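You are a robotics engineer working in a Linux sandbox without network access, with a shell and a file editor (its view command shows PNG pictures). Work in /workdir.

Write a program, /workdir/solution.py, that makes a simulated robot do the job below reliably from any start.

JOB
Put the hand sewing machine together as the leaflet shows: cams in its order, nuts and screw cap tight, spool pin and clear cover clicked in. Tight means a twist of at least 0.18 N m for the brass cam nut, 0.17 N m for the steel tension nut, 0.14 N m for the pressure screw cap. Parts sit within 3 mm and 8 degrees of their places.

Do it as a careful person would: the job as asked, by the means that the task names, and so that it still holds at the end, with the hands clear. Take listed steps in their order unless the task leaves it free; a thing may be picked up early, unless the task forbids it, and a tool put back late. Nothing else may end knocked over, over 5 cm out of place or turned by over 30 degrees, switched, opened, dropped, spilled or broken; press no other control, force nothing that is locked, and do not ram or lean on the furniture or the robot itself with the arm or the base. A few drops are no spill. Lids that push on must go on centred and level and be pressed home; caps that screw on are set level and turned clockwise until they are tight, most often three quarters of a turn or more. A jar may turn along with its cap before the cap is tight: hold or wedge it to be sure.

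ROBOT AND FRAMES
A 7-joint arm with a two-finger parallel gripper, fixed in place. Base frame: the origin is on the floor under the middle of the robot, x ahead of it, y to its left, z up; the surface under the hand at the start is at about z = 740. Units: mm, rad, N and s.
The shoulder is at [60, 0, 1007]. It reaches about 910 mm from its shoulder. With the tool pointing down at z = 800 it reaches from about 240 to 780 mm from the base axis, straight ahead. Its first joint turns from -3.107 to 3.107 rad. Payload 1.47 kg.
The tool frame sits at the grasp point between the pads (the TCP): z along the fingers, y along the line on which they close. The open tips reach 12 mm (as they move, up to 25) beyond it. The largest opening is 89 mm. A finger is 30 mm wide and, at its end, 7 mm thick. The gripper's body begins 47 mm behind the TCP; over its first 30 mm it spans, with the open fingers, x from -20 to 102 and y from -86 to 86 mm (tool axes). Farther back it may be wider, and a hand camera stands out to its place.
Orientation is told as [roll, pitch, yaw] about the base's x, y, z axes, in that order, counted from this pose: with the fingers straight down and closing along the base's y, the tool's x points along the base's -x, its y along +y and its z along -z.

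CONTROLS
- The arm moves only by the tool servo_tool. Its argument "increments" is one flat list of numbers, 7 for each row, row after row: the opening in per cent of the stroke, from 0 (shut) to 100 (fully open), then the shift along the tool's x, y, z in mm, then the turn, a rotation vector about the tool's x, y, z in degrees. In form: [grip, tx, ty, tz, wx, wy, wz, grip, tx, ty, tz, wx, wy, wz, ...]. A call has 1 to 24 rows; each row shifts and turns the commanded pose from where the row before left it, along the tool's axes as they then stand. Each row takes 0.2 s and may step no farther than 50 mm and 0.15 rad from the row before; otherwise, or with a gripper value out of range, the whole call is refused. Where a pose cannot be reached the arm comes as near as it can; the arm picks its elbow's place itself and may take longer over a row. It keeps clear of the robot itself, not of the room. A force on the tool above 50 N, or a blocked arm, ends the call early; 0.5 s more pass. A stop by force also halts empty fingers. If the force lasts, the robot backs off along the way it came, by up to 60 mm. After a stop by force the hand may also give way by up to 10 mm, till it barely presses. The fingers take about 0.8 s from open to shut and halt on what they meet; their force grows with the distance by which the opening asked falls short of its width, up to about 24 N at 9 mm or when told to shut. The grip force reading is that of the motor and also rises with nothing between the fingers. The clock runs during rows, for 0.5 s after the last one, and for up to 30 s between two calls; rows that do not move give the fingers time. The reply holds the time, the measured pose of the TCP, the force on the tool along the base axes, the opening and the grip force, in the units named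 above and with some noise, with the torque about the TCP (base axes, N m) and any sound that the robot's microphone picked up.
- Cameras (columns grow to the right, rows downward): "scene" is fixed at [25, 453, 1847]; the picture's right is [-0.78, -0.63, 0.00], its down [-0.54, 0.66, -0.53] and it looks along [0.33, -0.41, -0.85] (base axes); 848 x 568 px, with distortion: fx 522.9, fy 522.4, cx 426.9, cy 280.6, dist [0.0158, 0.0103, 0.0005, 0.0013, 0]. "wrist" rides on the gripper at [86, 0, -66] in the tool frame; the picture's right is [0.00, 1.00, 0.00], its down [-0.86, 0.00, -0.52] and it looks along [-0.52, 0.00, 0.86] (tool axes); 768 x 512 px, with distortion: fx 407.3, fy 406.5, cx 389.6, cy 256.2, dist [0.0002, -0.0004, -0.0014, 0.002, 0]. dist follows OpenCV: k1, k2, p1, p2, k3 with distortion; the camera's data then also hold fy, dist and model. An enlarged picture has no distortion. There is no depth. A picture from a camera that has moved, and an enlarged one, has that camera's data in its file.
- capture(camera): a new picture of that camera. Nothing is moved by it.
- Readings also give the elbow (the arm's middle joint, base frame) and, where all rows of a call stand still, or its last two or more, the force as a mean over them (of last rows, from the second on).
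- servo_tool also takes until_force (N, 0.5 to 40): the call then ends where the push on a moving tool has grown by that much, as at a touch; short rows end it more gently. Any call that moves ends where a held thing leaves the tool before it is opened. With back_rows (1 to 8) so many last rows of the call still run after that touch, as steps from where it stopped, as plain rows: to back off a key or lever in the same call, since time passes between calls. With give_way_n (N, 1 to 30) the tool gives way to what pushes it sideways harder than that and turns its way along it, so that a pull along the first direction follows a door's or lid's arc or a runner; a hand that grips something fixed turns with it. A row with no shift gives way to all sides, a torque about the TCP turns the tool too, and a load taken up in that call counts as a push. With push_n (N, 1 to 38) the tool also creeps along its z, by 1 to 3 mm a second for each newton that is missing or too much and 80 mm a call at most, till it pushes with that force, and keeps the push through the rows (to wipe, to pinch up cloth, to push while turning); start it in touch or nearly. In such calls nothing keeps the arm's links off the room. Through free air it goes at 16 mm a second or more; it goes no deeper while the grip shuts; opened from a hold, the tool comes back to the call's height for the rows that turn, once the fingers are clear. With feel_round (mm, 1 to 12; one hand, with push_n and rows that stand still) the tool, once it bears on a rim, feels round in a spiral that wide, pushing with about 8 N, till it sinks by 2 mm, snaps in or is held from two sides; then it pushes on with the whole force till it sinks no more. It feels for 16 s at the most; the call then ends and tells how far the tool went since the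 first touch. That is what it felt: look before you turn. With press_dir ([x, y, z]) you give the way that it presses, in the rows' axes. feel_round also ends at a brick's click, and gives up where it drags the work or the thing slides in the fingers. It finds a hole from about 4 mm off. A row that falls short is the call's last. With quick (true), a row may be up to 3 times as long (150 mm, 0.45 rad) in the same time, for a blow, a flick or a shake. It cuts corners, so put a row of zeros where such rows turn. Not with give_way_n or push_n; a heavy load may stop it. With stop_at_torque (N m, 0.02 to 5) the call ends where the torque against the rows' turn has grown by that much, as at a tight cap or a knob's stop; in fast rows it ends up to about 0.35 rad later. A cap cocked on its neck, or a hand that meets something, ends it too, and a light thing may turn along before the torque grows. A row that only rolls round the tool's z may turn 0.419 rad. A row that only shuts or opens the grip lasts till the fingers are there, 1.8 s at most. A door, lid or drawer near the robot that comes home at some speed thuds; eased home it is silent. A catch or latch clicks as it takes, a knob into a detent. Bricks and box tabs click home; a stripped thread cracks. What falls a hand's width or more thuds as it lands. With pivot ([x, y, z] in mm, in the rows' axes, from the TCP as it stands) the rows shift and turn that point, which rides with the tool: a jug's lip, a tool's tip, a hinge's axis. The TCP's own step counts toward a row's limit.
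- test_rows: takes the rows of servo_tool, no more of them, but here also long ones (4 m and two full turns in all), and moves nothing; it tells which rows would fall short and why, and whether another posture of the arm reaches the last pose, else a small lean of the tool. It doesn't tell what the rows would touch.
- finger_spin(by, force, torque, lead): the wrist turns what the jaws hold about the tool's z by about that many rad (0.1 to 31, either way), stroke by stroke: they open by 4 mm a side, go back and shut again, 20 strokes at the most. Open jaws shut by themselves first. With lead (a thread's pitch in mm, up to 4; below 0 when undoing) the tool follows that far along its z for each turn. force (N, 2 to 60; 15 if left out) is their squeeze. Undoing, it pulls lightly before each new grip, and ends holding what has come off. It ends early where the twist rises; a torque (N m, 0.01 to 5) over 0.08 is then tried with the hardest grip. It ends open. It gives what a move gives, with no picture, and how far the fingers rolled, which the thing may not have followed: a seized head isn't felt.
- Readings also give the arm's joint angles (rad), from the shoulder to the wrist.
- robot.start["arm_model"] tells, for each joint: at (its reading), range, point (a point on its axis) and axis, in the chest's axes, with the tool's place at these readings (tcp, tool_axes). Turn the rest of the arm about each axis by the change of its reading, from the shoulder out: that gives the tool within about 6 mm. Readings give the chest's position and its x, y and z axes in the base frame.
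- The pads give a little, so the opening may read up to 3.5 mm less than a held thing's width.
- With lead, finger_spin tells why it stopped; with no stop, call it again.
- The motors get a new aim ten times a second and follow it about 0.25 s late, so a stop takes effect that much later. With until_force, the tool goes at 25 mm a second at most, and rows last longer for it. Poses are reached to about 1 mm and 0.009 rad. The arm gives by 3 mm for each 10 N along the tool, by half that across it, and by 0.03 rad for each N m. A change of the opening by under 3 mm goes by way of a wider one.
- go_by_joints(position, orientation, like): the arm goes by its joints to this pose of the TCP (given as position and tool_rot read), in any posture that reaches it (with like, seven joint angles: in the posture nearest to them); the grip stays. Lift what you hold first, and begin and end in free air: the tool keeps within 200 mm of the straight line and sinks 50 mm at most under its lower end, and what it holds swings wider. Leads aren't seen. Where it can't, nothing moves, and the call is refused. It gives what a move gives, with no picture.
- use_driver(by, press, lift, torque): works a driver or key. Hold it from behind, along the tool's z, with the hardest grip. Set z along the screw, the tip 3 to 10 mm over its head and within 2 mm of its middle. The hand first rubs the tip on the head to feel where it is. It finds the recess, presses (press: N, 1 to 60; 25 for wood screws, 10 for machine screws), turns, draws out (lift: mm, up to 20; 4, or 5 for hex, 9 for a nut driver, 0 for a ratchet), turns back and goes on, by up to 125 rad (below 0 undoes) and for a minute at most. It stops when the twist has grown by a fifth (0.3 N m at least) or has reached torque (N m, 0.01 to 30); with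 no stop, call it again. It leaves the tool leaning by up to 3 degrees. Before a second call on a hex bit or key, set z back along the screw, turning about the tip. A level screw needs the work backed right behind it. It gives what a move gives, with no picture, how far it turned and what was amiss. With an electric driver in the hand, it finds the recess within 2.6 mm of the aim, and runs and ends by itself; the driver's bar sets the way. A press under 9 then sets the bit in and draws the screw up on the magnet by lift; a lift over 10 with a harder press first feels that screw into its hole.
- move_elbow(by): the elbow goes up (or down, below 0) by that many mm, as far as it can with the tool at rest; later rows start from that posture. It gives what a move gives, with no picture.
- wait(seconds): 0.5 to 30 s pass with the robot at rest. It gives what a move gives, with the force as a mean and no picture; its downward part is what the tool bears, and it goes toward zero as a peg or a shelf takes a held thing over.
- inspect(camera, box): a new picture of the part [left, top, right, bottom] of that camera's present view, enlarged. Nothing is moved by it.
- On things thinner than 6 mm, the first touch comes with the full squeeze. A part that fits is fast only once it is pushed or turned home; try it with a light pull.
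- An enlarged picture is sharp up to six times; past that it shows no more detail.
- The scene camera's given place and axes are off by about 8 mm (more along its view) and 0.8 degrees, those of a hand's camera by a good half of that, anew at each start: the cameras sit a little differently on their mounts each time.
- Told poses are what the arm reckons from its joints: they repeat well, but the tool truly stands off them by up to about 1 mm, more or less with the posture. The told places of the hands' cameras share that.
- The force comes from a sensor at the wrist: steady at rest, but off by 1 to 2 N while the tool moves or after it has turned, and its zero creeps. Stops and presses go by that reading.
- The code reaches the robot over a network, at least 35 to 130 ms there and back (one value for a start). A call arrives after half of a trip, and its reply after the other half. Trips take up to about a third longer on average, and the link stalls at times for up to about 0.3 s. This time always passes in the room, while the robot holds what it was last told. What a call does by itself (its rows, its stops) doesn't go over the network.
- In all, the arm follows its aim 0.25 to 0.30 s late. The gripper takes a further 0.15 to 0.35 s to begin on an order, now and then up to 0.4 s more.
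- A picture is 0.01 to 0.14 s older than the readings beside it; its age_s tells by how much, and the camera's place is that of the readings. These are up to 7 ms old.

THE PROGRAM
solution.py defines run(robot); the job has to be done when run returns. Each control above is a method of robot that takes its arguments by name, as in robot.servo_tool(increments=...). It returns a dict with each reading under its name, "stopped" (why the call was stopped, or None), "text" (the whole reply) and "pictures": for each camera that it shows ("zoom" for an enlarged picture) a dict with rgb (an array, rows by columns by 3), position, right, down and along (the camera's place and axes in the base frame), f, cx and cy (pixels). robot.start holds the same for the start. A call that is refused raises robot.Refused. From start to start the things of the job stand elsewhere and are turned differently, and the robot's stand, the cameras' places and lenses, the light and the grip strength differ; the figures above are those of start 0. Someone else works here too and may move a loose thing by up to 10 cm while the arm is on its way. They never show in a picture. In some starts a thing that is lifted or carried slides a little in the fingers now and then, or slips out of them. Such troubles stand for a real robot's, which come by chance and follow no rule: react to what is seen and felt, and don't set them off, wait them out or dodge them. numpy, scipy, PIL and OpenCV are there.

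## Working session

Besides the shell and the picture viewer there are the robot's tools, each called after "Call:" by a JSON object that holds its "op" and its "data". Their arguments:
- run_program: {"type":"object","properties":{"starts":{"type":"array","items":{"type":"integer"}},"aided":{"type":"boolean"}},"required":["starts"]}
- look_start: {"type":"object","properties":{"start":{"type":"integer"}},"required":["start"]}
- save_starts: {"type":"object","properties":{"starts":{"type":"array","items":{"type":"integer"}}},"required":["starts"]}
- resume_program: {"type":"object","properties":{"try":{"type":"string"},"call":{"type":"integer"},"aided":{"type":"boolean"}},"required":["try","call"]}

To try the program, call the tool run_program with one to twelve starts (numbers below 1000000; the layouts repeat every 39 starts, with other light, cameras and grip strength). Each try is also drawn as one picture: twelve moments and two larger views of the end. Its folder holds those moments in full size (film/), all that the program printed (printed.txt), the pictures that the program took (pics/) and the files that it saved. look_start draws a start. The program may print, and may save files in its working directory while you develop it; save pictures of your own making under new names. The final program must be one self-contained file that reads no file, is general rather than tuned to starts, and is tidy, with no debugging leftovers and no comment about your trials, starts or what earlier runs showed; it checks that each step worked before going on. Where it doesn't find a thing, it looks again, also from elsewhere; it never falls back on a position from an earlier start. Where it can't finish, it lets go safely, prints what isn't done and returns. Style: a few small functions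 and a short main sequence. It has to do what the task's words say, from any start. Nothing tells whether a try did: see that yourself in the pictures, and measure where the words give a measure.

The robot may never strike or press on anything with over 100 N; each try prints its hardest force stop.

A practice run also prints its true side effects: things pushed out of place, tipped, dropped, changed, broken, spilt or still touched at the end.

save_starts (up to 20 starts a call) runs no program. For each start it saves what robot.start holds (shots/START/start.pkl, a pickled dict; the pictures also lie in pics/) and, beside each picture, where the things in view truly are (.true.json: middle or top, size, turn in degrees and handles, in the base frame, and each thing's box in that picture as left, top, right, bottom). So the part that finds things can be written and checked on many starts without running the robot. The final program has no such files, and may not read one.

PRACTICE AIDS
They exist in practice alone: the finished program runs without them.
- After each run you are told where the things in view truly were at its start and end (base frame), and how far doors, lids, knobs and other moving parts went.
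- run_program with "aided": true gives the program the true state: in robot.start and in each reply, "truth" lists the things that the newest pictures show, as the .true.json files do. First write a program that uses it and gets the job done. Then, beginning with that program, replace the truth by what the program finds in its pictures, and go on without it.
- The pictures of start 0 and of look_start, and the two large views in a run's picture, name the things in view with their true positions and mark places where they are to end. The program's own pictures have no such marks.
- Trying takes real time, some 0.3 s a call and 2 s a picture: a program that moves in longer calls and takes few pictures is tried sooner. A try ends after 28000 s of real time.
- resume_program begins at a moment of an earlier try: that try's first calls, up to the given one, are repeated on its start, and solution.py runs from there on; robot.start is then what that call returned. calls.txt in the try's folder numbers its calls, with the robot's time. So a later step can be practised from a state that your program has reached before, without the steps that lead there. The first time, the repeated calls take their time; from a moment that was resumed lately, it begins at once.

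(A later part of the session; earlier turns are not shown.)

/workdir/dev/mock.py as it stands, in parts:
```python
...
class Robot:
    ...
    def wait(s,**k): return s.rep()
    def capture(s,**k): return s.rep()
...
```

```bash
cd /workdir; cat build.sh; cat dev/first3.py; wc -l src/*.py; ls runs | tail -10
```

```text
#!/bin/bash
cd /workdir; cat src/*.py > solution.py; if [ "$1" != final ]; then cat dev/tail.py $1 >> solution.py; fi; python3 -c "import ast;ast.parse(open('solution.py').read())" && wc -l solution.py
_seats=seats
def seats(bench): return _seats(bench)[:3]
ATTEMPTS=4
  416 src/a_base.py
   97 src/b_machine.py
   43 src/c_table.py
  253 src/d_parts.py
  243 src/e_bench.py
  159 src/f_plan.py
  135 src/g_skills.py
  201 src/h_job.py
 1547 total
038_start35
039_start34
039_start36
039_start37
039_start38
040_start1001
040_start1002
040_start1003
040_start1004
041_start1001
```

```bash
cd /workdir; cat src/h_job.py src/g_skills.py
```

```text
# ---------------------------------------------------------------- fitting the parts
# A seat has the frame that its part is to have, and these lengths along that frame's axis: `mouth`, where the part's
# foot meets the post or hole, and `slack`, how far short of its place the part may be let go.

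Seat = namedtuple('Seat', 'kind frame mouth slack fasten')
ATTEMPTS = 9                        # at each step
WEDGED = 0.2                        # the slope from which a part sticks in its hole
TIGHT, AMPLE = 0.19, 0.31           # N m: more than any nut needs, and about the most that the fingers give


def lift_of(arm, part, seat):
    """How far the held part is short of its seat."""
    return seat.frame.into(arm.tool.out(part.hold.origin))[2]


def thread_on(arm, part, seat, feel):
    """Slide a part on to its post or into its hole, feeling that far round where it catches; True if it went."""
    inward, lift = -seat.frame.axes[:, 2], np.inf
    while lift_of(arm, part, seat) < lift - 2:
        arm.advance(inward * (lift_of(arm, part, seat) - seat.slack + 5), 6)
        lift = lift_of(arm, part, seat)
        if holding(arm, part.kind) and lift > seat.slack and not arm.snapped:
            arm.press(inward, 8, feel_round=feel)
        check_hold(arm, part)
        if lift_of(arm, part, seat) <= seat.slack or arm.snapped:
            return arm.snapped or np.hypot(*seat.frame.into(arm.tool.out(part.hold.origin))[:2]) < 2 + feel
    return False


def click(arm, part, seat):
    """Press a part home till it is heard to snap in."""
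    for force in (18, 28):
        if not arm.snapped:
            arm.press(-UP, force)
    return arm.snapped


def twist(arm):
    """Turn a seated nut on in short steps with the full grip; returns the most that it withstood once at rest."""
    zero, most = arm.reply['wrist_torque'][2], 0.0
    arm.grip(0)
    for _ in range(16):
        arm.roll(arm.heading - 0.1, 0.05)
        most = max(most, arm.reply['wrist_torque'][2] - zero)
        if most > AMPLE:
            break
    return most


def tighten(arm, part, seat):
    """Run a nut down in light strokes, and tighten it with the full grip."""
    kind, ahead, lift = part.kind, azimuth(seat.frame.origin), max(lift_of(arm, part, seat), 0)
    for _ in range(26):
        arm.grip(kind.width + 6)
        arm.move(seat.frame.out(0, 0, lift + kind.grip[0] + 1 + fingertip(kind.width)), lean=0)
        arm.roll(ahead + 1.9, 0.41)
        arm.grip(kind.width - 5.5)
        if not holding(arm, kind):
            break
        if not arm.roll(ahead - 1.5, 0.41, stop_at_torque=0.11):
            arm.grip(0)
            if not arm.roll(arm.heading - 0.8, 0.05, stop_at_torque=0.18):
                arm.grip(kind.width + 6)
                arm.roll(ahead + 0.8, 0.41)
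                torque = twist(arm)
                if torque > TIGHT:
                    print(f'{kind.name}: {torque:.2f} N m')
                    return True
        lift = max(lift - (ahead + 1.9 - arm.heading) / (2 * np.pi), 0)
    return False


def seats(bench):
    """The leaflet's steps, in their order."""
    steps = [(CASE, (*WELL, 39), 54.7, 14.5, None), (BOBBIN, (*WELL, 42), 55, 12.5, None), (PLATE, (*WELL, 54.7), BED, 2, None)]
    steps += [(kind, (SHAFT, 0, 225 + 8 * k), 277, 3, None) for k, kind in enumerate(bench.cams)]
    steps += [(BRASS_NUT, (SHAFT, 0, 265), 277, 7.5, tighten), (COVER, (SHAFT, 0, 225), 277, 4, click),
              (DISC, (TENSION, 0, 226), 262, 8, None), (DISC, (TENSION, 0, 231), 262, 7.5, None),
              (CUP, (TENSION, 0, 235), 262, 3, None), (CAP, (STUD, 0, 225.5), 237, 6, tighten),
              (STEEL_NUT, (TENSION, 0, 251), 262, 7.5, tighten), (PIN, (PIN_HOLE, 0, 214), 225, 4.5, click),
              (FELT, (PIN_HOLE, 0, 225), 291, 14, None), (SPOOL, (PIN_HOLE, 0, 230), 291, 4, None)]
    upright = [Seat(kind, bench.machine.nudged(place, np.zeros(3)), top - place[2], *rest) for kind, place, top, *rest in steps]
    return upright + [Seat(HANDLE, bench.machine.nudged([197.5, -58, 140.7], [0, QUARTER, 0]), 51, 2, None)]


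def on_post(seat, frame):
    """How far short of its seat a part is that sits on its post or in its hole; None if it is elsewhere."""
    x, y, lift = seat.frame.into(frame.origin)
    in_line = np.hypot(x, y) < 4.5 and frame.axes[:, 2] @ seat.frame.axes[:, 2] > 0.83
    return lift if in_line and -min(0.7 * seat.kind.height, 4) < lift < seat.mouth else None


def look_on_post(bench, seat, view=None):
    """The best fit of a part on its post, and its support."""
    kind, frame = seat.kind, seat.frame
    view = view or bench.peer(frame.out(0, 0, (seat.mouth + kind.height) / 2), 10 + kind.radius + (seat.mouth + kind.height) / 3)
    frame, support = bench.vet(kind, view, *locate(kind, view, frame, frame, (1.9, 1.9, seat.mouth, 0, 0, kind.period / 2)))
    if kind is CASE and support < CLEAR:    # it may be wedged aslant, with much of it hidden
        aslant, more = locate(kind, view, seat.frame, Frame(kind.middle(seat.frame), np.eye(3)), (1.9, 1.9, 13, 0.5, 0.5, 0))
        if aslant.slope > WEDGED and more > support:
            frame, support = aslant, 1.15 * more
    return frame, support * (on_post(seat, frame) is not None)


def search(bench, part, seat):
    """Fits of a missing part: on its post, where it last lay, where the table has changed, and at the other guesses."""
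    kind = part.kind
    frame, support = look_on_post(bench, seat)
    yield frame, support * (support > CLEAR or part.fast)
    yield bench.examine(kind, part.guesses[0])
    for place, lookouts in bench.changes(kind):
        yield bench.scrutinise(kind, place, lookouts)
    for frame in part.guesses[-7:]:
        yield bench.examine(kind, frame)


def grasp_for(bench, part, seat):
    """A grasp that takes a part to its seat, or None after moving the part to where it is easier to grasp."""
    kind, goal = part.kind, seat.frame.moved(max(seat.slack - 4, 1) * seat.frame.axes[:, 2])
    grasp = plan(bench, part, part.frame, goal, kind.period)
    stopover = not grasp and plan_stopover(bench, part, goal)
    if stopover:
        take(bench, part, stopover)
        put_down(bench, part, stopover.goal.moved(-HOP * UP))
    elif not grasp:
        drag(bench, part)
    return grasp


def install(bench, part, seat, grasp):
    """Take a part, fit it, let it go, and look where it is."""
    arm, kind, outward = bench.arm, part.kind, seat.frame.axes[:, 2]
    take(bench, part, grasp)
    goal, lift = Frame(seat.frame.origin, grasp.goal.axes), on_post(seat, part.guesses[0])
    for feel in (3, 4, 6):
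        if lift is None or feel > 3:
            present(bench, part, goal.moved((seat.mouth + 9) * outward), outward)
        else:
            arm.steer(*pose_for(goal.moved((lift + 2 * bool(kind.period)) * outward), part.hold), until_force=10)
        if thread_on(arm, part, seat, feel):
            break
        arm.advance((seat.mouth + 17 - lift_of(arm, part, seat)) * outward, 15)
    else:
        raise Failed(f'the {kind.name} does not go on')
    part.fast = bool(seat.fasten and seat.fasten(arm, part, seat))
    if kind is PIN and not part.fast:   # it would topple
        raise Failed('the spool pin did not click in')
    release(arm, part)
    arm.move(within_reach(arm.point + 60 * UP, arm.heading, arm.lean))
    view = arm.look_at(kind.middle(seat.frame), 25 + kind.radius + kind.height / 3)
    part.frame = best_of([look_on_post(bench, seat, view)])


def wedged(part, seat):
    return part.kind in (CASE, BOBBIN) and part.frame.slope > WEDGED and on_post(seat, part.frame) is not None


def in_place(part, seat):
    """Whether a part shows at its seat. Heights on top of the machine are measured less exactly than those on its bed."""
    lift, period = on_post(seat, part.frame), part.kind.period
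    leeway = 4 if seat.frame.origin[2] > TABLE + 200 else 2.8
    askew = period and abs(wrap(part.frame.yaw - seat.frame.yaw, period))
    return lift is not None and lift < leeway and askew < 0.1 and not wedged(part, seat) and (part.fast or not seat.fasten)


def do_step(bench, seat):
    """Work at one step of the leaflet until its part is seen to be in place."""
    part = next(part for part in bench.loose if part.kind is seat.kind)
    bench.arm.heard = ''
    for _ in range(ATTEMPTS):
        try:
            part.frame = part.frame or best_of(search(bench, part, seat), SURE + 0.1 * len(part.shunned))
            if not part.frame:
                raise Failed(f'the {part.kind.name} was not found')
            if in_place(part, seat):
                bench.loose.remove(part)
                bench.fixed += part.kind.bulk(seat.frame)[:1]
                return True
            if wedged(part, seat):
                unwedge(bench, part)
            elif grasp := grasp_for(bench, part, seat):
                install(bench, part, seat, grasp)
        except (Failed, ValueError, bench.arm.robot.Refused) as trouble:
            print(f'trying again: {trouble}')
            let_go(bench, part)
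    return False


def run(robot):
    arm = Arm(robot)
    try:
        bench = Bench(arm)
        steps = seats(bench)
        while steps and do_step(bench, steps[0]):
            steps.pop(0)
        print('not fitted: ' + ', '.join(seat.kind.name for seat in steps) if steps else 'the machine is put together')
    except (Failed, ValueError, robot.Refused) as trouble:
        print(f'the machine is not put together: {trouble}')
    arm.rise()


# ---------------------------------------------------------------- handling a part

def holding(arm, kind):
    return -4 - 4 * (kind in CAMS) < arm.width - kind.width < 2 and arm.opening < arm.width


def check_hold(arm, part):
    if not holding(arm, part.kind):
        raise Failed(f'the {part.kind.name} is not in the fingers')


def sight(bench, part, grasp):
    """Hover over a part, and measure it from close by."""
    arm, kind, (point, heading, lean) = bench.arm, part.kind, pose_for(grasp.start, grasp.hold)
    arm.rise()
    arm.opening = kind.width + GAP
    if not arm.travel(point + 85 * UP, heading, lean):
        raise Failed(f'the arm did not get to the {kind.name}')
    if kind is PIN and not grasp.start.upright:  # a single picture would add nothing to its fit
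        return grasp.start
    spread = (10, 10, 0, 0, 0, 0.15 * bool(kind.period or not grasp.start.upright))
    frame, support = bench.refit(kind, arm.look_at(kind.middle(grasp.start), 22 + kind.size), grasp.start, spread)
    if support < LIKELY:
        raise Failed(f'the {kind.name} is not where it was seen')
    return frame


def take(bench, part, grasp):
    """Close the fingers on a part."""
    arm, kind = bench.arm, part.kind
    part.guesses.insert(0, part.frame)
    part.shunned.append(pose_for(grasp.start, grasp.hold)[1])
    frame = sight(bench, part, grasp)
    point, heading, lean = pose_for(frame, grasp.hold)
    above = frame.out(kind.edges[:, 0])[:, 2].max() + 12 + fingertip(kind.width) * np.cos(lean) + 15 * abs(np.sin(lean))
    if arm.steer([*point[:2], above], heading, lean, until_force=8):
        arm.advance((point[2] - arm.tool.origin[2]) * UP, 5)
    if arm.tool.origin[2] > point[2] + min(2 + kind.height / 8, 5):
        raise Failed(f'the way to the {kind.name} is blocked')
    arm.grip(0)
    check_hold(arm, part)
    part.hold, part.frame = Frame(arm.tool.into(frame.origin) * [1, 0, 1], grasp.hold.axes), None
    part.guesses[0] = frame
    part.shunned.pop()


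def feel_hold(arm, part):
    """Measure the hold anew, since a part may slide in the fingers. Too little shows of the pin for that."""
    kind, expected = part.kind, arm.tool.chain(part.hold)
    if kind is PIN:
        return
    pivot = Frame(expected.out(0, 0, kind.grip[1]), turn(arm.heading))
    view = arm.look_at(expected.out(0, 0, min(kind.height / 2, 25)), 40)
    slide = 5 + 0.3 * (kind.height if expected.upright else kind.width)
    spread = (4, 0.9, slide, 0, 0.22, 0.15 * bool(kind.period or not expected.upright))
    frame, support = locate(kind, view, expected, pivot, spread)
    if support > LIKELY:
        part.hold = arm.tool.relate(frame)


def present(bench, part, goal, way):
    """Carry a part to `goal`, which lies in free air, arriving against the direction `way`."""
    arm, pose = bench.arm, pose_for(goal.moved(8 * way), part.hold)
    poses = route(bench, part, (arm.point, arm.heading, arm.lean), pose)
    arrived = poses is not None and arm.carry(poses[1:]) or holding(arm, part.kind) and arm.travel(*pose)
    if arrived and holding(arm, part.kind):
        feel_hold(arm, part)
        arrived = arm.steer(*pose_for(goal, part.hold))
    check_hold(arm, part)
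    if not arrived:
        raise Failed(f'the {part.kind.name} could not be carried there')


def release(arm, part):
    arm.grip(max(arm.width, part.kind.width) + GAP - 1)
    arm.move(arm.point + 24 * UP, step=12)
    part.hold = None


def put_down(bench, part, frame):
    """Set a held part down gently at a frame."""
    present(bench, part, frame.moved(18 * UP), UP)
    bench.arm.advance(-22 * UP, 3)
    release(bench.arm, part)
    part.guesses.insert(0, frame)


def touch(arm, pose, depth, force):
    """Bring the shut fingertips down on a point, and at most `depth` beyond it; True if they got there."""
    point, *angles = pose
    arm.rise()
    arm.opening = 0
    over_it = arm.travel(point + 25 * UP, *angles) and arm.steer(point + 8 * UP, *angles, until_force=8)
    if over_it:
        arm.advance(-(8 + depth) * UP, force)
    return over_it


def unwedge(bench, part):
    """Press on the high side of a part that is stuck aslant in its hole."""
    points, part.frame = part.frame.out(part.kind.surface), None
    poses = touching(bench.obstacles(), points[points[:, 2].argmax(), None])
    if not (poses and touch(bench.arm, poses[0], 7, 15)):
        raise Failed(f'the wedged {part.kind.name} cannot be reached')
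    bench.arm.move(bench.arm.point + 20 * UP, step=7)


def drag(bench, part):
    """Draw a part that cannot be grasped where it lies to a better place."""
    arm, frame, part.frame = bench.arm, part.frame, None
    part.guesses.insert(0, frame)
    way = plan_drag(bench, part, frame)
    if not way:
        raise Failed(f'the {part.kind.name} cannot be grasped')
    poses, drawn = way
    if touch(arm, poses[0], 4, 4):
        pressed = arm.point - 2 * UP - poses[0][0]
        arm.follow([(point + pressed, *angles) for point, *angles in poses], step=4, until_force=20)
        arm.move(arm.point + 20 * UP, step=7)
        part.guesses[0] = drawn


def let_go(bench, part):
    """Put back what is still held, and take the hand away."""
    arm = bench.arm
    if part.hold and holding(arm, part.kind):
        try:
            put_down(bench, part, part.guesses[0])
        except Failed:
            arm.advance(-400 * UP * holding(arm, part.kind), 3)
    release(arm, part)
    arm.rise()
    part.frame = None
```

```bash
cd /workdir; cat dev/tail.py; sed -n 1,416p src/a_base.py | grep -n "start" 
```

```text
# ======================= development only =======================
import time, pickle, traceback, sys
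np.set_printoptions(suppress=True, precision=1, linewidth=200)
PROBE=False; LOG = open('log.txt', 'w'); SHOTS = []; STATE = dict(truth={}, t=0, t0=time.time(), call=0, n=0)
NAME={'bobbin':'orange bobbin','cover plate':'bobbin cover plate','clear cover':'clear cam cover','screw cap':'pressure screw cap','spool felt':'red spool felt','thread spool':'teal thread spool','crank handle':'wooden crank handle'}
def tn(k): return NAME.get(k.name,k.name.replace(' cam',' stitch cam') if k.name.endswith('cam') else k.name)
def log(*a): print('%6.1f #%d'%(STATE['t'],STATE['call']),*a,file=LOG,flush=True)
class Spy:
    def __init__(s,r): s.r=r; s.start=r.start; s.Refused=r.Refused
    def __getattr__(s,n):
        def f(**k):
            try: r=getattr(s.r,n)(**k)
            except s.Refused as e: log('REFUSED',n,str(e)[:200]); raise
            STATE['call']+=1; STATE['t']=r.get('time_s',STATE['t'])
            if r.get('pictures'): STATE['truth']=r.get('truth',[])
            if 'position' in r:
                t=[l for l in r['text'].split('\n')[8:] if not l.startswith(('chest','joint','elbow','stops so'))]
                t=' / '.join(t).replace("the force on the tool changed by as much as was asked; the commanded pose now lies on the row's line, as far along as the tool got",'touch').replace('; the commanded pose is now the measured one','')
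                o={a:b for a,b in k.items() if a not in('increments','position','orientation','like','press_dir')}
                log('   .',n[:5],len(k.get('increments',[]))//7,o or '',np.array(r['position']),'F',np.array(r['wrist_force']),'Tz',r['wrist_torque'][2],'w',r['gripper_width'],r['grip_force'],'j',np.array(r['joint angles']),'|',t[:260])
            return r
        return f
def spy(name):
    def wrap_(g):
        inner=globals()[name]; globals()[name]=lambda *a,**k: g(inner,*a,**k)
    return wrap_
@spy('locate')
def _(f,kind,view,expected,pivot,spread,*a,**k):
    t0=time.process_time(); out=f(kind,view,expected,pivot,spread,*a,**k); fr,sup=out[:2]; who=sys._getframe(2).f_code.co_name
    if 'quiet' in STATE: STATE['quiet'].append(view); return out
    STATE['n']+=1
    if who=='refit': who=sys._getframe(3).f_code.co_name
    d=(fr.origin-expected.origin)@pivot.axes; rv=np.degrees(Rotation.from_matrix(fr.axes@expected.axes.T).as_rotvec()@pivot.axes)
    tt=[t for t in STATE['truth'] if t['name'].startswith(tn(kind))]; tr=''
    if tt:
        t=min(tt,key=lambda t:np.linalg.norm(fr.origin-t['centre'])); tr='truth-fit %s tilt %s'%((np.array(t['centre'])-fr.out(0,0,kind.height/2))@pivot.axes,t.get('tilt'))
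    log('LOC',STATE['n'],who,kind.name,'d',d,'rot',rv,'sup %.2f'%sup,tr,'cpu %.1f'%(time.process_time()-t0))
    im=view.rgb.copy()
    for F,c in((expected,(255,0,0)),(fr,(0,255,0))):
        for p in view.pixel(kind.outline(F,view.eye.origin)[:,0]): cv2.circle(im,(int(np.clip(p[0],-99,999)*16),int(np.clip(p[1],-99,999)*16)),30,c,-1,cv2.LINE_AA,4)
    im=cv2.resize(im,(384,256),interpolation=cv2.INTER_AREA)
    for c,w in(((0,0,0),3),((255,255,0),1)): cv2.putText(im,'%d #%d %s %s %.2f'%(STATE['n'],STATE['call'],who,kind.name,sup),(2,14),0,0.5,c,w,cv2.LINE_AA)
    cv2.imwrite('loc_%03d_%s_%s.jpg'%(STATE['n'],who,kind.name.replace(' ','')),im[:,:,::-1])
    pickle.dump(dict(kind=kind.name,tool=tuple(view.tool),eye=tuple(view.eye),expected=tuple(expected),pivot=tuple(pivot),spread=spread,found=tuple(fr),sup=sup,truth=tt,call=STATE['call'],who=who,white=STATE.get('white'),n=STATE['n'],
        pic=dict(png=cv2.imencode('.png',view.rgb)[1],f=view.focal[0],cx=view.centre[0],cy=view.centre[1])),open('loc_%03d.pkl'%STATE['n'],'wb'))
    return out
@spy('plan')
def _(f,bench,part,*a,**k):
    t0=time.process_time(); g=f(bench,part,*a,**k); s=None
    if sys._getframe(2).f_code.co_name!='grasp_for' and not g: return g
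    if g:
        p0,p1=pose_for(g.start,g.hold),pose_for(g.goal,g.hold); s='h %.2f lean %.2f -> h %.2f lean %.2f foot %s'%(p0[1]-azimuth(p0[0]),p0[2],p1[1]-azimuth(p1[0]),p1[2],g.hold.origin)
    log('PLAN',part.kind.name,bench.machine.into(a[0].origin),'zaxis %.1f'%a[0].axes[2,2],s,'cpu %.1f'%(time.process_time()-t0)); return g
@spy('route')
def _(f,bench,part,*a,**k):
    t0=time.process_time(); g=f(bench,part,*a,**k)
    log('ROUTE',g is not None and 'top %.0f len %.0f'%(g[:,2].max()-TABLE,np.linalg.norm(np.diff(g[:,:3],axis=0),axis=1).sum()),'cpu %.1f'%(time.process_time()-t0)); return g
@spy('do_step')
def _(f,bench,seat):
    log('=== STEP',seat.kind.name,'real %d'%(time.time()-STATE['t0'])); STATE['bench']=bench
    if PROBE: log('PROBE before'); look_on_post(bench,seat)
    ok=f(bench,seat)
    if PROBE and ok: log('PROBE after'); look_on_post(bench,seat)
    return ok
@spy('twist')
def _(f,arm):
    c=STATE['call']; v=f(arm); log('TWIST %.2f'%v,STATE['call']-c-1); return v
@spy('plan_drag')
def _(f,b,p,fr):
    t0=time.process_time(); v=f(b,p,fr); log('DRAG',b.machine.into(fr.origin),v and (b.machine.into(v[1].origin),[round(float(p[2]),2) for p in v[0]]),'cpu %.1f'%(time.process_time()-t0)); return v
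@spy('let_go')
def _(f,bench,part):
    log('FAILED',sys.exc_info()[1]); return f(bench,part)
@spy('lift_of')
def _(f,arm,part,seat):
    v=f(arm,part,seat)
    if STATE.get('lift')!=(STATE['call']): log('     lift %.1f xy'%v,seat.frame.into(arm.tool.out(part.hold.origin))[:2])
    STATE['lift']=STATE['call']; return v
_arrive=Arm.arrive
def arrive(self,point,heading,lean):
    e=self.tool.origin-point; a=np.degrees(Rotation.from_matrix(self.tool.axes@attitude(heading,lean).T).magnitude())
    if np.linalg.norm(e)>2 or a>1.2: log('     astray',e,'deg %.1f'%a)
    return _arrive(self,point,heading,lean)
Arm.arrive=arrive
_study=Bench.study
def study(self,views):
    _study(self,views); STATE['white']=self.white; STATE['views']=views
    log('STUDY',self.machine.origin,'%.2f'%np.degrees(self.machine.yaw),self.arm.mount.origin,[c.name[0] for c in self.cams])
Bench.study=study
_stock=Bench.take_stock
def stock(self):
    _stock(self); views=STATE['views']
    log('STOCK',[(p.kind.name,p.frame and self.machine.into(p.frame.origin)[:2].round().tolist()) for p in self.loose])
    pickle.dump(dict(machine=tuple(self.machine),sheet=tuple(self.sheet),trays=[tuple(t) for t in self.trays],mount=tuple(self.arm.mount),white=self.white,tools=[tuple(v.tool) for v in views],loose=[(p.kind.name,p.frame and tuple(p.frame)) for p in self.loose]),open('study.pkl','wb'))
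    im=np.nan_to_num(mosaic(views,self.machine.out(grid(np.arange(-500,620,1.2),np.arange(340,-250,-1.2),14)))).clip(0,255).astype(np.uint8)
    for p in self.loose:
        if p.frame:
            q=self.machine.into(p.frame.origin); q=(int((q[0]+500)/1.2),int((340-q[1])/1.2)); cv2.circle(im,q,2,(255,0,255),-1); cv2.putText(im,p.kind.name[:9],(q[0]-20,q[1]-16),0,0.38,(0,0,255),1,cv2.LINE_AA)
    cv2.imwrite('study.jpg',im[:,:,::-1])
Bench.take_stock=stock
_changes=Bench.changes
def changes(self,kind):
    c=_changes(self,kind); log('CHANGES',[self.machine.into(p).round().tolist() for p,_ in c]); return c
@spy('fit_pin')
def _(f,views,*a):
    STATE['quiet']+=views; return f(views,*a)
_scr=Bench.scrutinise
def scrutinise(self,kind,place,lk):
    t0=time.process_time(); STATE['quiet']=[]; f,s=_scr(self,kind,place,lk); q=STATE.pop('quiet'); STATE['n']+=1
    tt=[t for t in STATE['truth'] if t['name'].startswith(tn(kind))]
    log('SCRUT',STATE['n'],kind.name,lk,f and self.machine.into(kind.middle(f)),f and 'slope %.0f'%np.degrees(f.slope),'sup %.2f'%s,[(self.machine.into(t['centre']).round().tolist(),t.get('tilt')) for t in tt],'cpu %.1f'%(time.process_time()-t0))
    ims=[]
    for v in q[:3]:
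        im=v.rgb.copy()
        for p in v.pixel(kind.outline(f,v.eye.origin)[:,0]) if f else []: cv2.circle(im,(int(np.clip(p[0],-99,999)),int(np.clip(p[1],-99,999))),1,(0,255,0),-1)
        ims.append(cv2.resize(im,(384,256),interpolation=cv2.INTER_AREA))
    if ims: cv2.imwrite('loc_%03d_scrut_%s.jpg'%(STATE['n'],kind.name.replace(' ','')),np.hstack(ims)[:,:,::-1]); return f,s
Bench.scrutinise=scrutinise
Bench.changes=changes
_run=run
def run(robot):
    try: _run(Spy(robot))
    except Exception: log(traceback.format_exc()); print(traceback.format_exc()[-600:])
    b=STATE.get('bench'); log('END real %d'%(time.time()-STATE['t0']),b and [p.kind.name for p in b.loose])
233:def line(start, end, count=10):
234:    points = np.linspace(start, end, count)
257:        self.take(robot.start)
259:        camera = robot.start['pictures']['wrist']
268:        self.heard += ''.join(row for row in reply['text'].splitlines() if row.startswith('heard'))
402:        wide = View(self.robot.start['pictures']['wrist'], self.tool, self.mount)
```

```bash
cd /workdir; cat >> dev/first3.py <<'EOF'
_run2=run
class R0:
    def __init__(s,r):
        s.r=r; s.Refused=r.Refused
        w=r.wait(seconds=0.5); cap=r.capture(camera='wrist'); sc=r.capture(camera='scene')
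        s.start=dict(r.start); s.start.update(w); s.start['pictures']=dict(cap['pictures'],**sc['pictures'])
        if 'arm_model' not in s.start: print('no arm model', list(r.start))
    def __getattr__(s,n): return getattr(s.r,n)
def run(robot): _run2(R0(robot))
EOF
./build.sh dev/first3.py; sed -n 245,416p src/a_base.py; grep -n "robot.start\|\.start\[" src/*.py
```

```text
1685 solution.py
def square(half, z):
    side = line([half, -0.85 * half, z], [half, 0.85 * half, z], int(8 + 0.7 * half))
    return np.concatenate([side @ turn(k * QUARTER) for k in range(4)])


# ---------------------------------------------------------------- the arm

class Arm:
    """Keeps track of the commanded pose (point, heading, lean) and turns goals into servo rows."""

    def __init__(self, robot):
        self.robot, self.opening, self.heard = robot, STROKE, ''
        self.take(robot.start)
        self.resync()
        camera = robot.start['pictures']['wrist']
        axes = Rotation.from_matrix(np.transpose([camera['right'], camera['down'], camera['along']])).as_matrix()
        self.mount = Frame(self.tool.into(camera['position']), self.tool.axes.T @ axes)

    def take(self, reply):
        self.reply = reply
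        axes = Rotation.from_euler('xyz', reply['tool_rot']).as_matrix() @ DOWNWARD
        self.tool = Frame(np.array(reply['position'], float), axes)
        self.width = reply['gripper_width']
        self.heard += ''.join(row for row in reply['text'].splitlines() if row.startswith('heard'))
        return reply

    @property
    def snapped(self):
        """Whether something was heard to snap in, and not to pop out since."""
        return self.heard.rfind('snap') > self.heard.rfind('pop')

    def resync(self):
        self.point, self.axes = self.tool
        self.heading, self.lean = bearing(self.axes, azimuth(self.point) - self.reply['joint angles'][6])

    def arrive(self, point, heading, lean):
        """Take a pose for the commanded one as far as the readings agree with it; True if the tool is there."""
        astray = np.linalg.norm(point - self.tool.origin)
        self.point = point if astray < 3 else self.tool.origin
        self.axes, self.heading, self.lean = attitude(heading, lean), heading, lean
        if astray > 12:
            self.resync()
        return astray <= 12

    def servo(self, rows, **options):
        """Rows of shift and turn at the present opening; True if the robot ended them early."""
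        grip = float(np.clip(self.opening / STROKE * 100, 0, 100))
        for first in range(0, len(rows), 24):
            numbers = [float(v) for row in rows[first:first + 24] for v in (grip, *row)]
            if self.take(self.robot.servo_tool(increments=numbers, **options))['stopped']:
                return True
        return False

    def follow(self, poses, step=45.0, **options):
        """Go through (point, heading, lean) poses in straight lines; True if the last was reached."""
        last, at, axes = np.r_[self.point, self.heading, self.lean], self.point, attitude(self.heading, self.lean)
        askew = Rotation.from_matrix(self.axes.T @ axes).as_rotvec(degrees=True)
        count = int(np.ceil(np.linalg.norm(askew) / 8 - 0.01))
        rows = [[0, 0, 0, *askew / count] for _ in range(count)]
        for pose in (np.r_[tuple(p)] for p in poses):
            change = pose - last
            count = max(1, int(np.ceil(max(np.linalg.norm(change[:3]) / step, np.linalg.norm(change[3:]) / 0.135))))
            for between in np.linspace(last, pose, count + 1)[1:]:
                turned = attitude(*between[3:])
                spin = Rotation.from_matrix(axes.T @ turned).as_rotvec(degrees=True)
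                rows.append([*(between[:3] - at) @ axes, *spin])
                at, axes = between[:3], turned
            last = pose
        stopped = self.servo(rows, **options)
        on_line = stopped and "row's line" in self.reply['stopped']
        if on_line:
            way = unit(at - self.point)
            at = self.point + way * ((self.tool.origin - self.point) @ way)
        if on_line or not (stopped or 'out of reach' in self.reply['text']):
            return self.arrive(at, *last[3:]) and not stopped
        self.resync()
        return False

    def move(self, point, heading=None, lean=None, **options):
        heading = self.heading if heading is None else heading
        return self.follow([(point, heading, self.lean if lean is None else lean)], **options)

    def swing(self, point, heading, lean):
        """Go in an arc round the robot to a pose high up, and arrive with the elbow raised; True if it was reached."""
        ends = np.array([[azimuth(at), np.linalg.norm((at - SHOULDER)[:2]), at[2], *angles]
                         for at, *angles in ((self.point, self.heading, self.lean), (point, heading, lean))])
        stages = int(np.linalg.norm((ends[1] - ends[0]) * [1.2, 0, 0, 0.4 + np.abs(ends[:, 4]).max(), 1.3])) + 1
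        for side, radius, z, *angles in np.linspace(*ends, stages + 1)[1:]:
            point, axes = within_reach(np.r_[SHOULDER[:2], z] + turn(side) @ [radius, 0, 0], *angles), attitude(*angles)
            try:
                self.take(self.robot.go_by_joints(position=point.tolist(), like=list(map(float, skeleton(point, *angles)[2])),
                                                  orientation=Rotation.from_matrix(axes @ DOWNWARD).as_euler('xyz').tolist()))
                arrived = self.arrive(point, *angles)
            except self.robot.Refused:
                arrived = self.move(point, *angles)
        return arrived

    def carry(self, poses):
        """Follow a long route. A hand that leans far makes the elbow stray to the side, so it is raised now and then."""
        stretch = 4 if np.abs(poses[:, 4]).max() > 0.45 else len(poses)
        for first in range(0, len(poses), stretch):
            if not self.follow(poses[first:first + stretch]):
                return False
            if stretch < len(poses) and abs(self.reply['joint angles'][2]) > 0.5:
                self.take(self.robot.move_elbow(by=150))
        return True

    def unfold(self):
        """Open the hand, draw it in, and bring the wrist to the middle of its range."""
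        side = float(np.clip(azimuth(self.point), -0.3, 1.0))
        point, self.opening = np.r_[SHOULDER[:2], TRAVEL + 40] + turn(side) @ [300, 0, 0], STROKE
        self.move(point, side, 0.0)
        self.swing(point, side, 0.0)

    def rise(self):
        if self.point[2] < TRAVEL - 3 or abs(self.opening - self.width) > 4:
            self.follow(column(self.point, self.heading, self.lean))

    def travel(self, point, heading, lean):
        """Up, across and down to a pose; True if it was reached."""
        poses = [*column(point, heading, lean)[::-1], (within_reach(point, heading, lean), heading, lean)]
        self.rise()
        return self.point[2] > TRAVEL - 30 and self.swing(*poses[0]) and self.follow(poses[1:])

    def steer(self, point, heading, lean, **options):
        """A short move that makes up for what the arm falls short of its aim; True if it got there."""
        arrived = self.move(point, heading, lean, step=20, **options)
        for _ in range(2):
            if arrived and np.linalg.norm(point - self.tool.origin) > 0.9:
                arrived = self.move(self.point + point - self.tool.origin, **options)
        return arrived

    def advance(self, shift, force):
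        """Go slowly in a straight line until something is touched."""
        self.move(self.point + shift, step=4, until_force=force)

    def press(self, direction, force, **options):
        """Push with a steady force."""
        self.servo([np.zeros(6)] * 3, push_n=force, press_dir=(direction @ self.axes).tolist(), **options)
        self.resync()
        self.point = self.point + GIVE * force * direction

    def grip(self, opening):
        self.opening = opening
        self.servo([np.zeros(6)])

    def roll(self, heading, step, **options):
        """Turn the upright hand about its own axis; True if it got all the way."""
        count = max(1, int(np.ceil(abs(heading - self.heading) / step)))
        if self.servo([[0, 0, 0, 0, 0, np.degrees(self.heading - heading) / count]] * count, **options):
            self.resync()
            return False
        self.axes, self.heading = self.axes @ turn(self.heading - heading), heading
        return True

    def look_at(self, point, size):
        """An enlarged picture of what lies within `size` mm of a point."""
        wide = View(self.robot.start['pictures']['wrist'], self.tool, self.mount)
        whole = np.array(wide.rgb.shape[1::-1])
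        half = whole * np.clip(size * wide.focal[0] / np.linalg.norm(point - wide.eye.origin) / whole[1], 1 / 12, 0.45)
        middle = np.clip(wide.pixel(point), half, whole - half)
        reply = self.robot.inspect(camera='wrist', box=[int(v) for v in (*(middle - half), *(middle + half))])
        return View(reply['pictures']['zoom'], self.tool, self.mount)

    def place_eye(self, eye, heading, lean):
        """Bring the camera to rest at `eye`, or as near to it as the arm reaches."""
        self.swing(eye - attitude(heading, lean) @ LENS, heading, lean)
        self.take(self.robot.wait(seconds=0.5))

    def look_from(self, eye, heading, lean):
        self.place_eye(eye, heading, lean)
        return View(self.robot.capture(camera='wrist')['pictures']['wrist'], self.tool, self.mount)
src/a_base.py:257:        self.take(robot.start)
src/a_base.py:259:        camera = robot.start['pictures']['wrist']
src/a_base.py:402:        wide = View(self.robot.start['pictures']['wrist'], self.tool, self.mount)
```

Call:
{"op": "resume_program", "data": {"try": "040_start1001", "call": 309, "aided": true}}

```text
start 1001: the program ran to its end; ended at 663 s after 183 calls; force stops 0; side effects: none; picture: runs/042_start1001/film.png
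truly, at the start (base frame, mm): bobbin case middle [362.0, 440.0, 756.0], turned -167.0 degrees; orange bobbin middle [464.0, 402.0, 755.0], turned -123.0 degrees; bobbin cover plate middle [334.0, 246.0, 749.0], turned -90.0 degrees; blue stitch cam middle [516.0, 562.0, 744.0], turned -51.0 degrees; yellow stitch cam middle [633.0, 482.0, 753.0], turned -90.0 degrees; red stitch cam middle [346.0, 578.0, 744.0], turned 57.0 degrees; white stitch cam middle [569.0, 482.0, 753.0], turned -90.0 degrees; green stitch cam middle [504.0, 462.0, 753.0], turned 86.0 degrees; tension disc middle [377.0, -198.0, 758.0], turned -90.0 degrees; tension disc middle [441.0, -198.0, 758.0], turned -90.0 degrees; spring cup middle [310.0, 329.0, 748.0], turned 10.0 degrees; red spool felt middle [505.0, -198.0, 758.0], turned -90.0 degrees; teal thread spool middle [343.0, -345.0, 768.0], turned -91.0 degrees; wooden crank handle middle [377.0, -282.0, 761.0], turned 91.0 degrees; brass cam nut middle [621.0, -364.0, 747.0], turned 1.0 degrees; clear cam cover middle [505.0, -282.0, 779.0], turned -90.0 degrees
truly, at the end (base frame, mm): bobbin cover plate middle [531.0, 266.0, 803.0], turned -90.0 degrees; blue stitch cam middle [516.0, 562.0, 744.0], turned -51.0 degrees; yellow stitch cam middle [632.0, 482.0, 753.0], turned -90.0 degrees; red stitch cam middle [346.0, 578.0, 744.0], turned 57.0 degrees; white stitch cam middle [568.0, 482.0, 753.0], turned -90.0 degrees; green stitch cam middle [503.0, 462.0, 753.0], turned 86.0 degrees; tension disc middle [377.0, -198.0, 758.0], turned -90.0 degrees; tension disc middle [441.0, -198.0, 758.0], turned -90.0 degrees; spring cup middle [310.0, 329.0, 748.0], turned 10.0 degrees; red spool felt middle [505.0, -198.0, 758.0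], turned -90.0 degrees; teal thread spool middle [343.0, -345.0, 768.0], turned -91.0 degrees; wooden crank handle middle [377.0, -282.0, 761.0], turned 91.0 degrees; brass cam nut middle [621.0, -364.0, 747.0], turned 1.0 degrees; clear cam cover middle [505.0, -282.0, 779.0], turned -90.0 degrees; steel tension nut middle [678.0, -59.0, 747.0], turned -2.0 degrees; pressure screw cap middle [676.0, 254.0, 752.0], turned -34.0 degrees
the machine is put together
```

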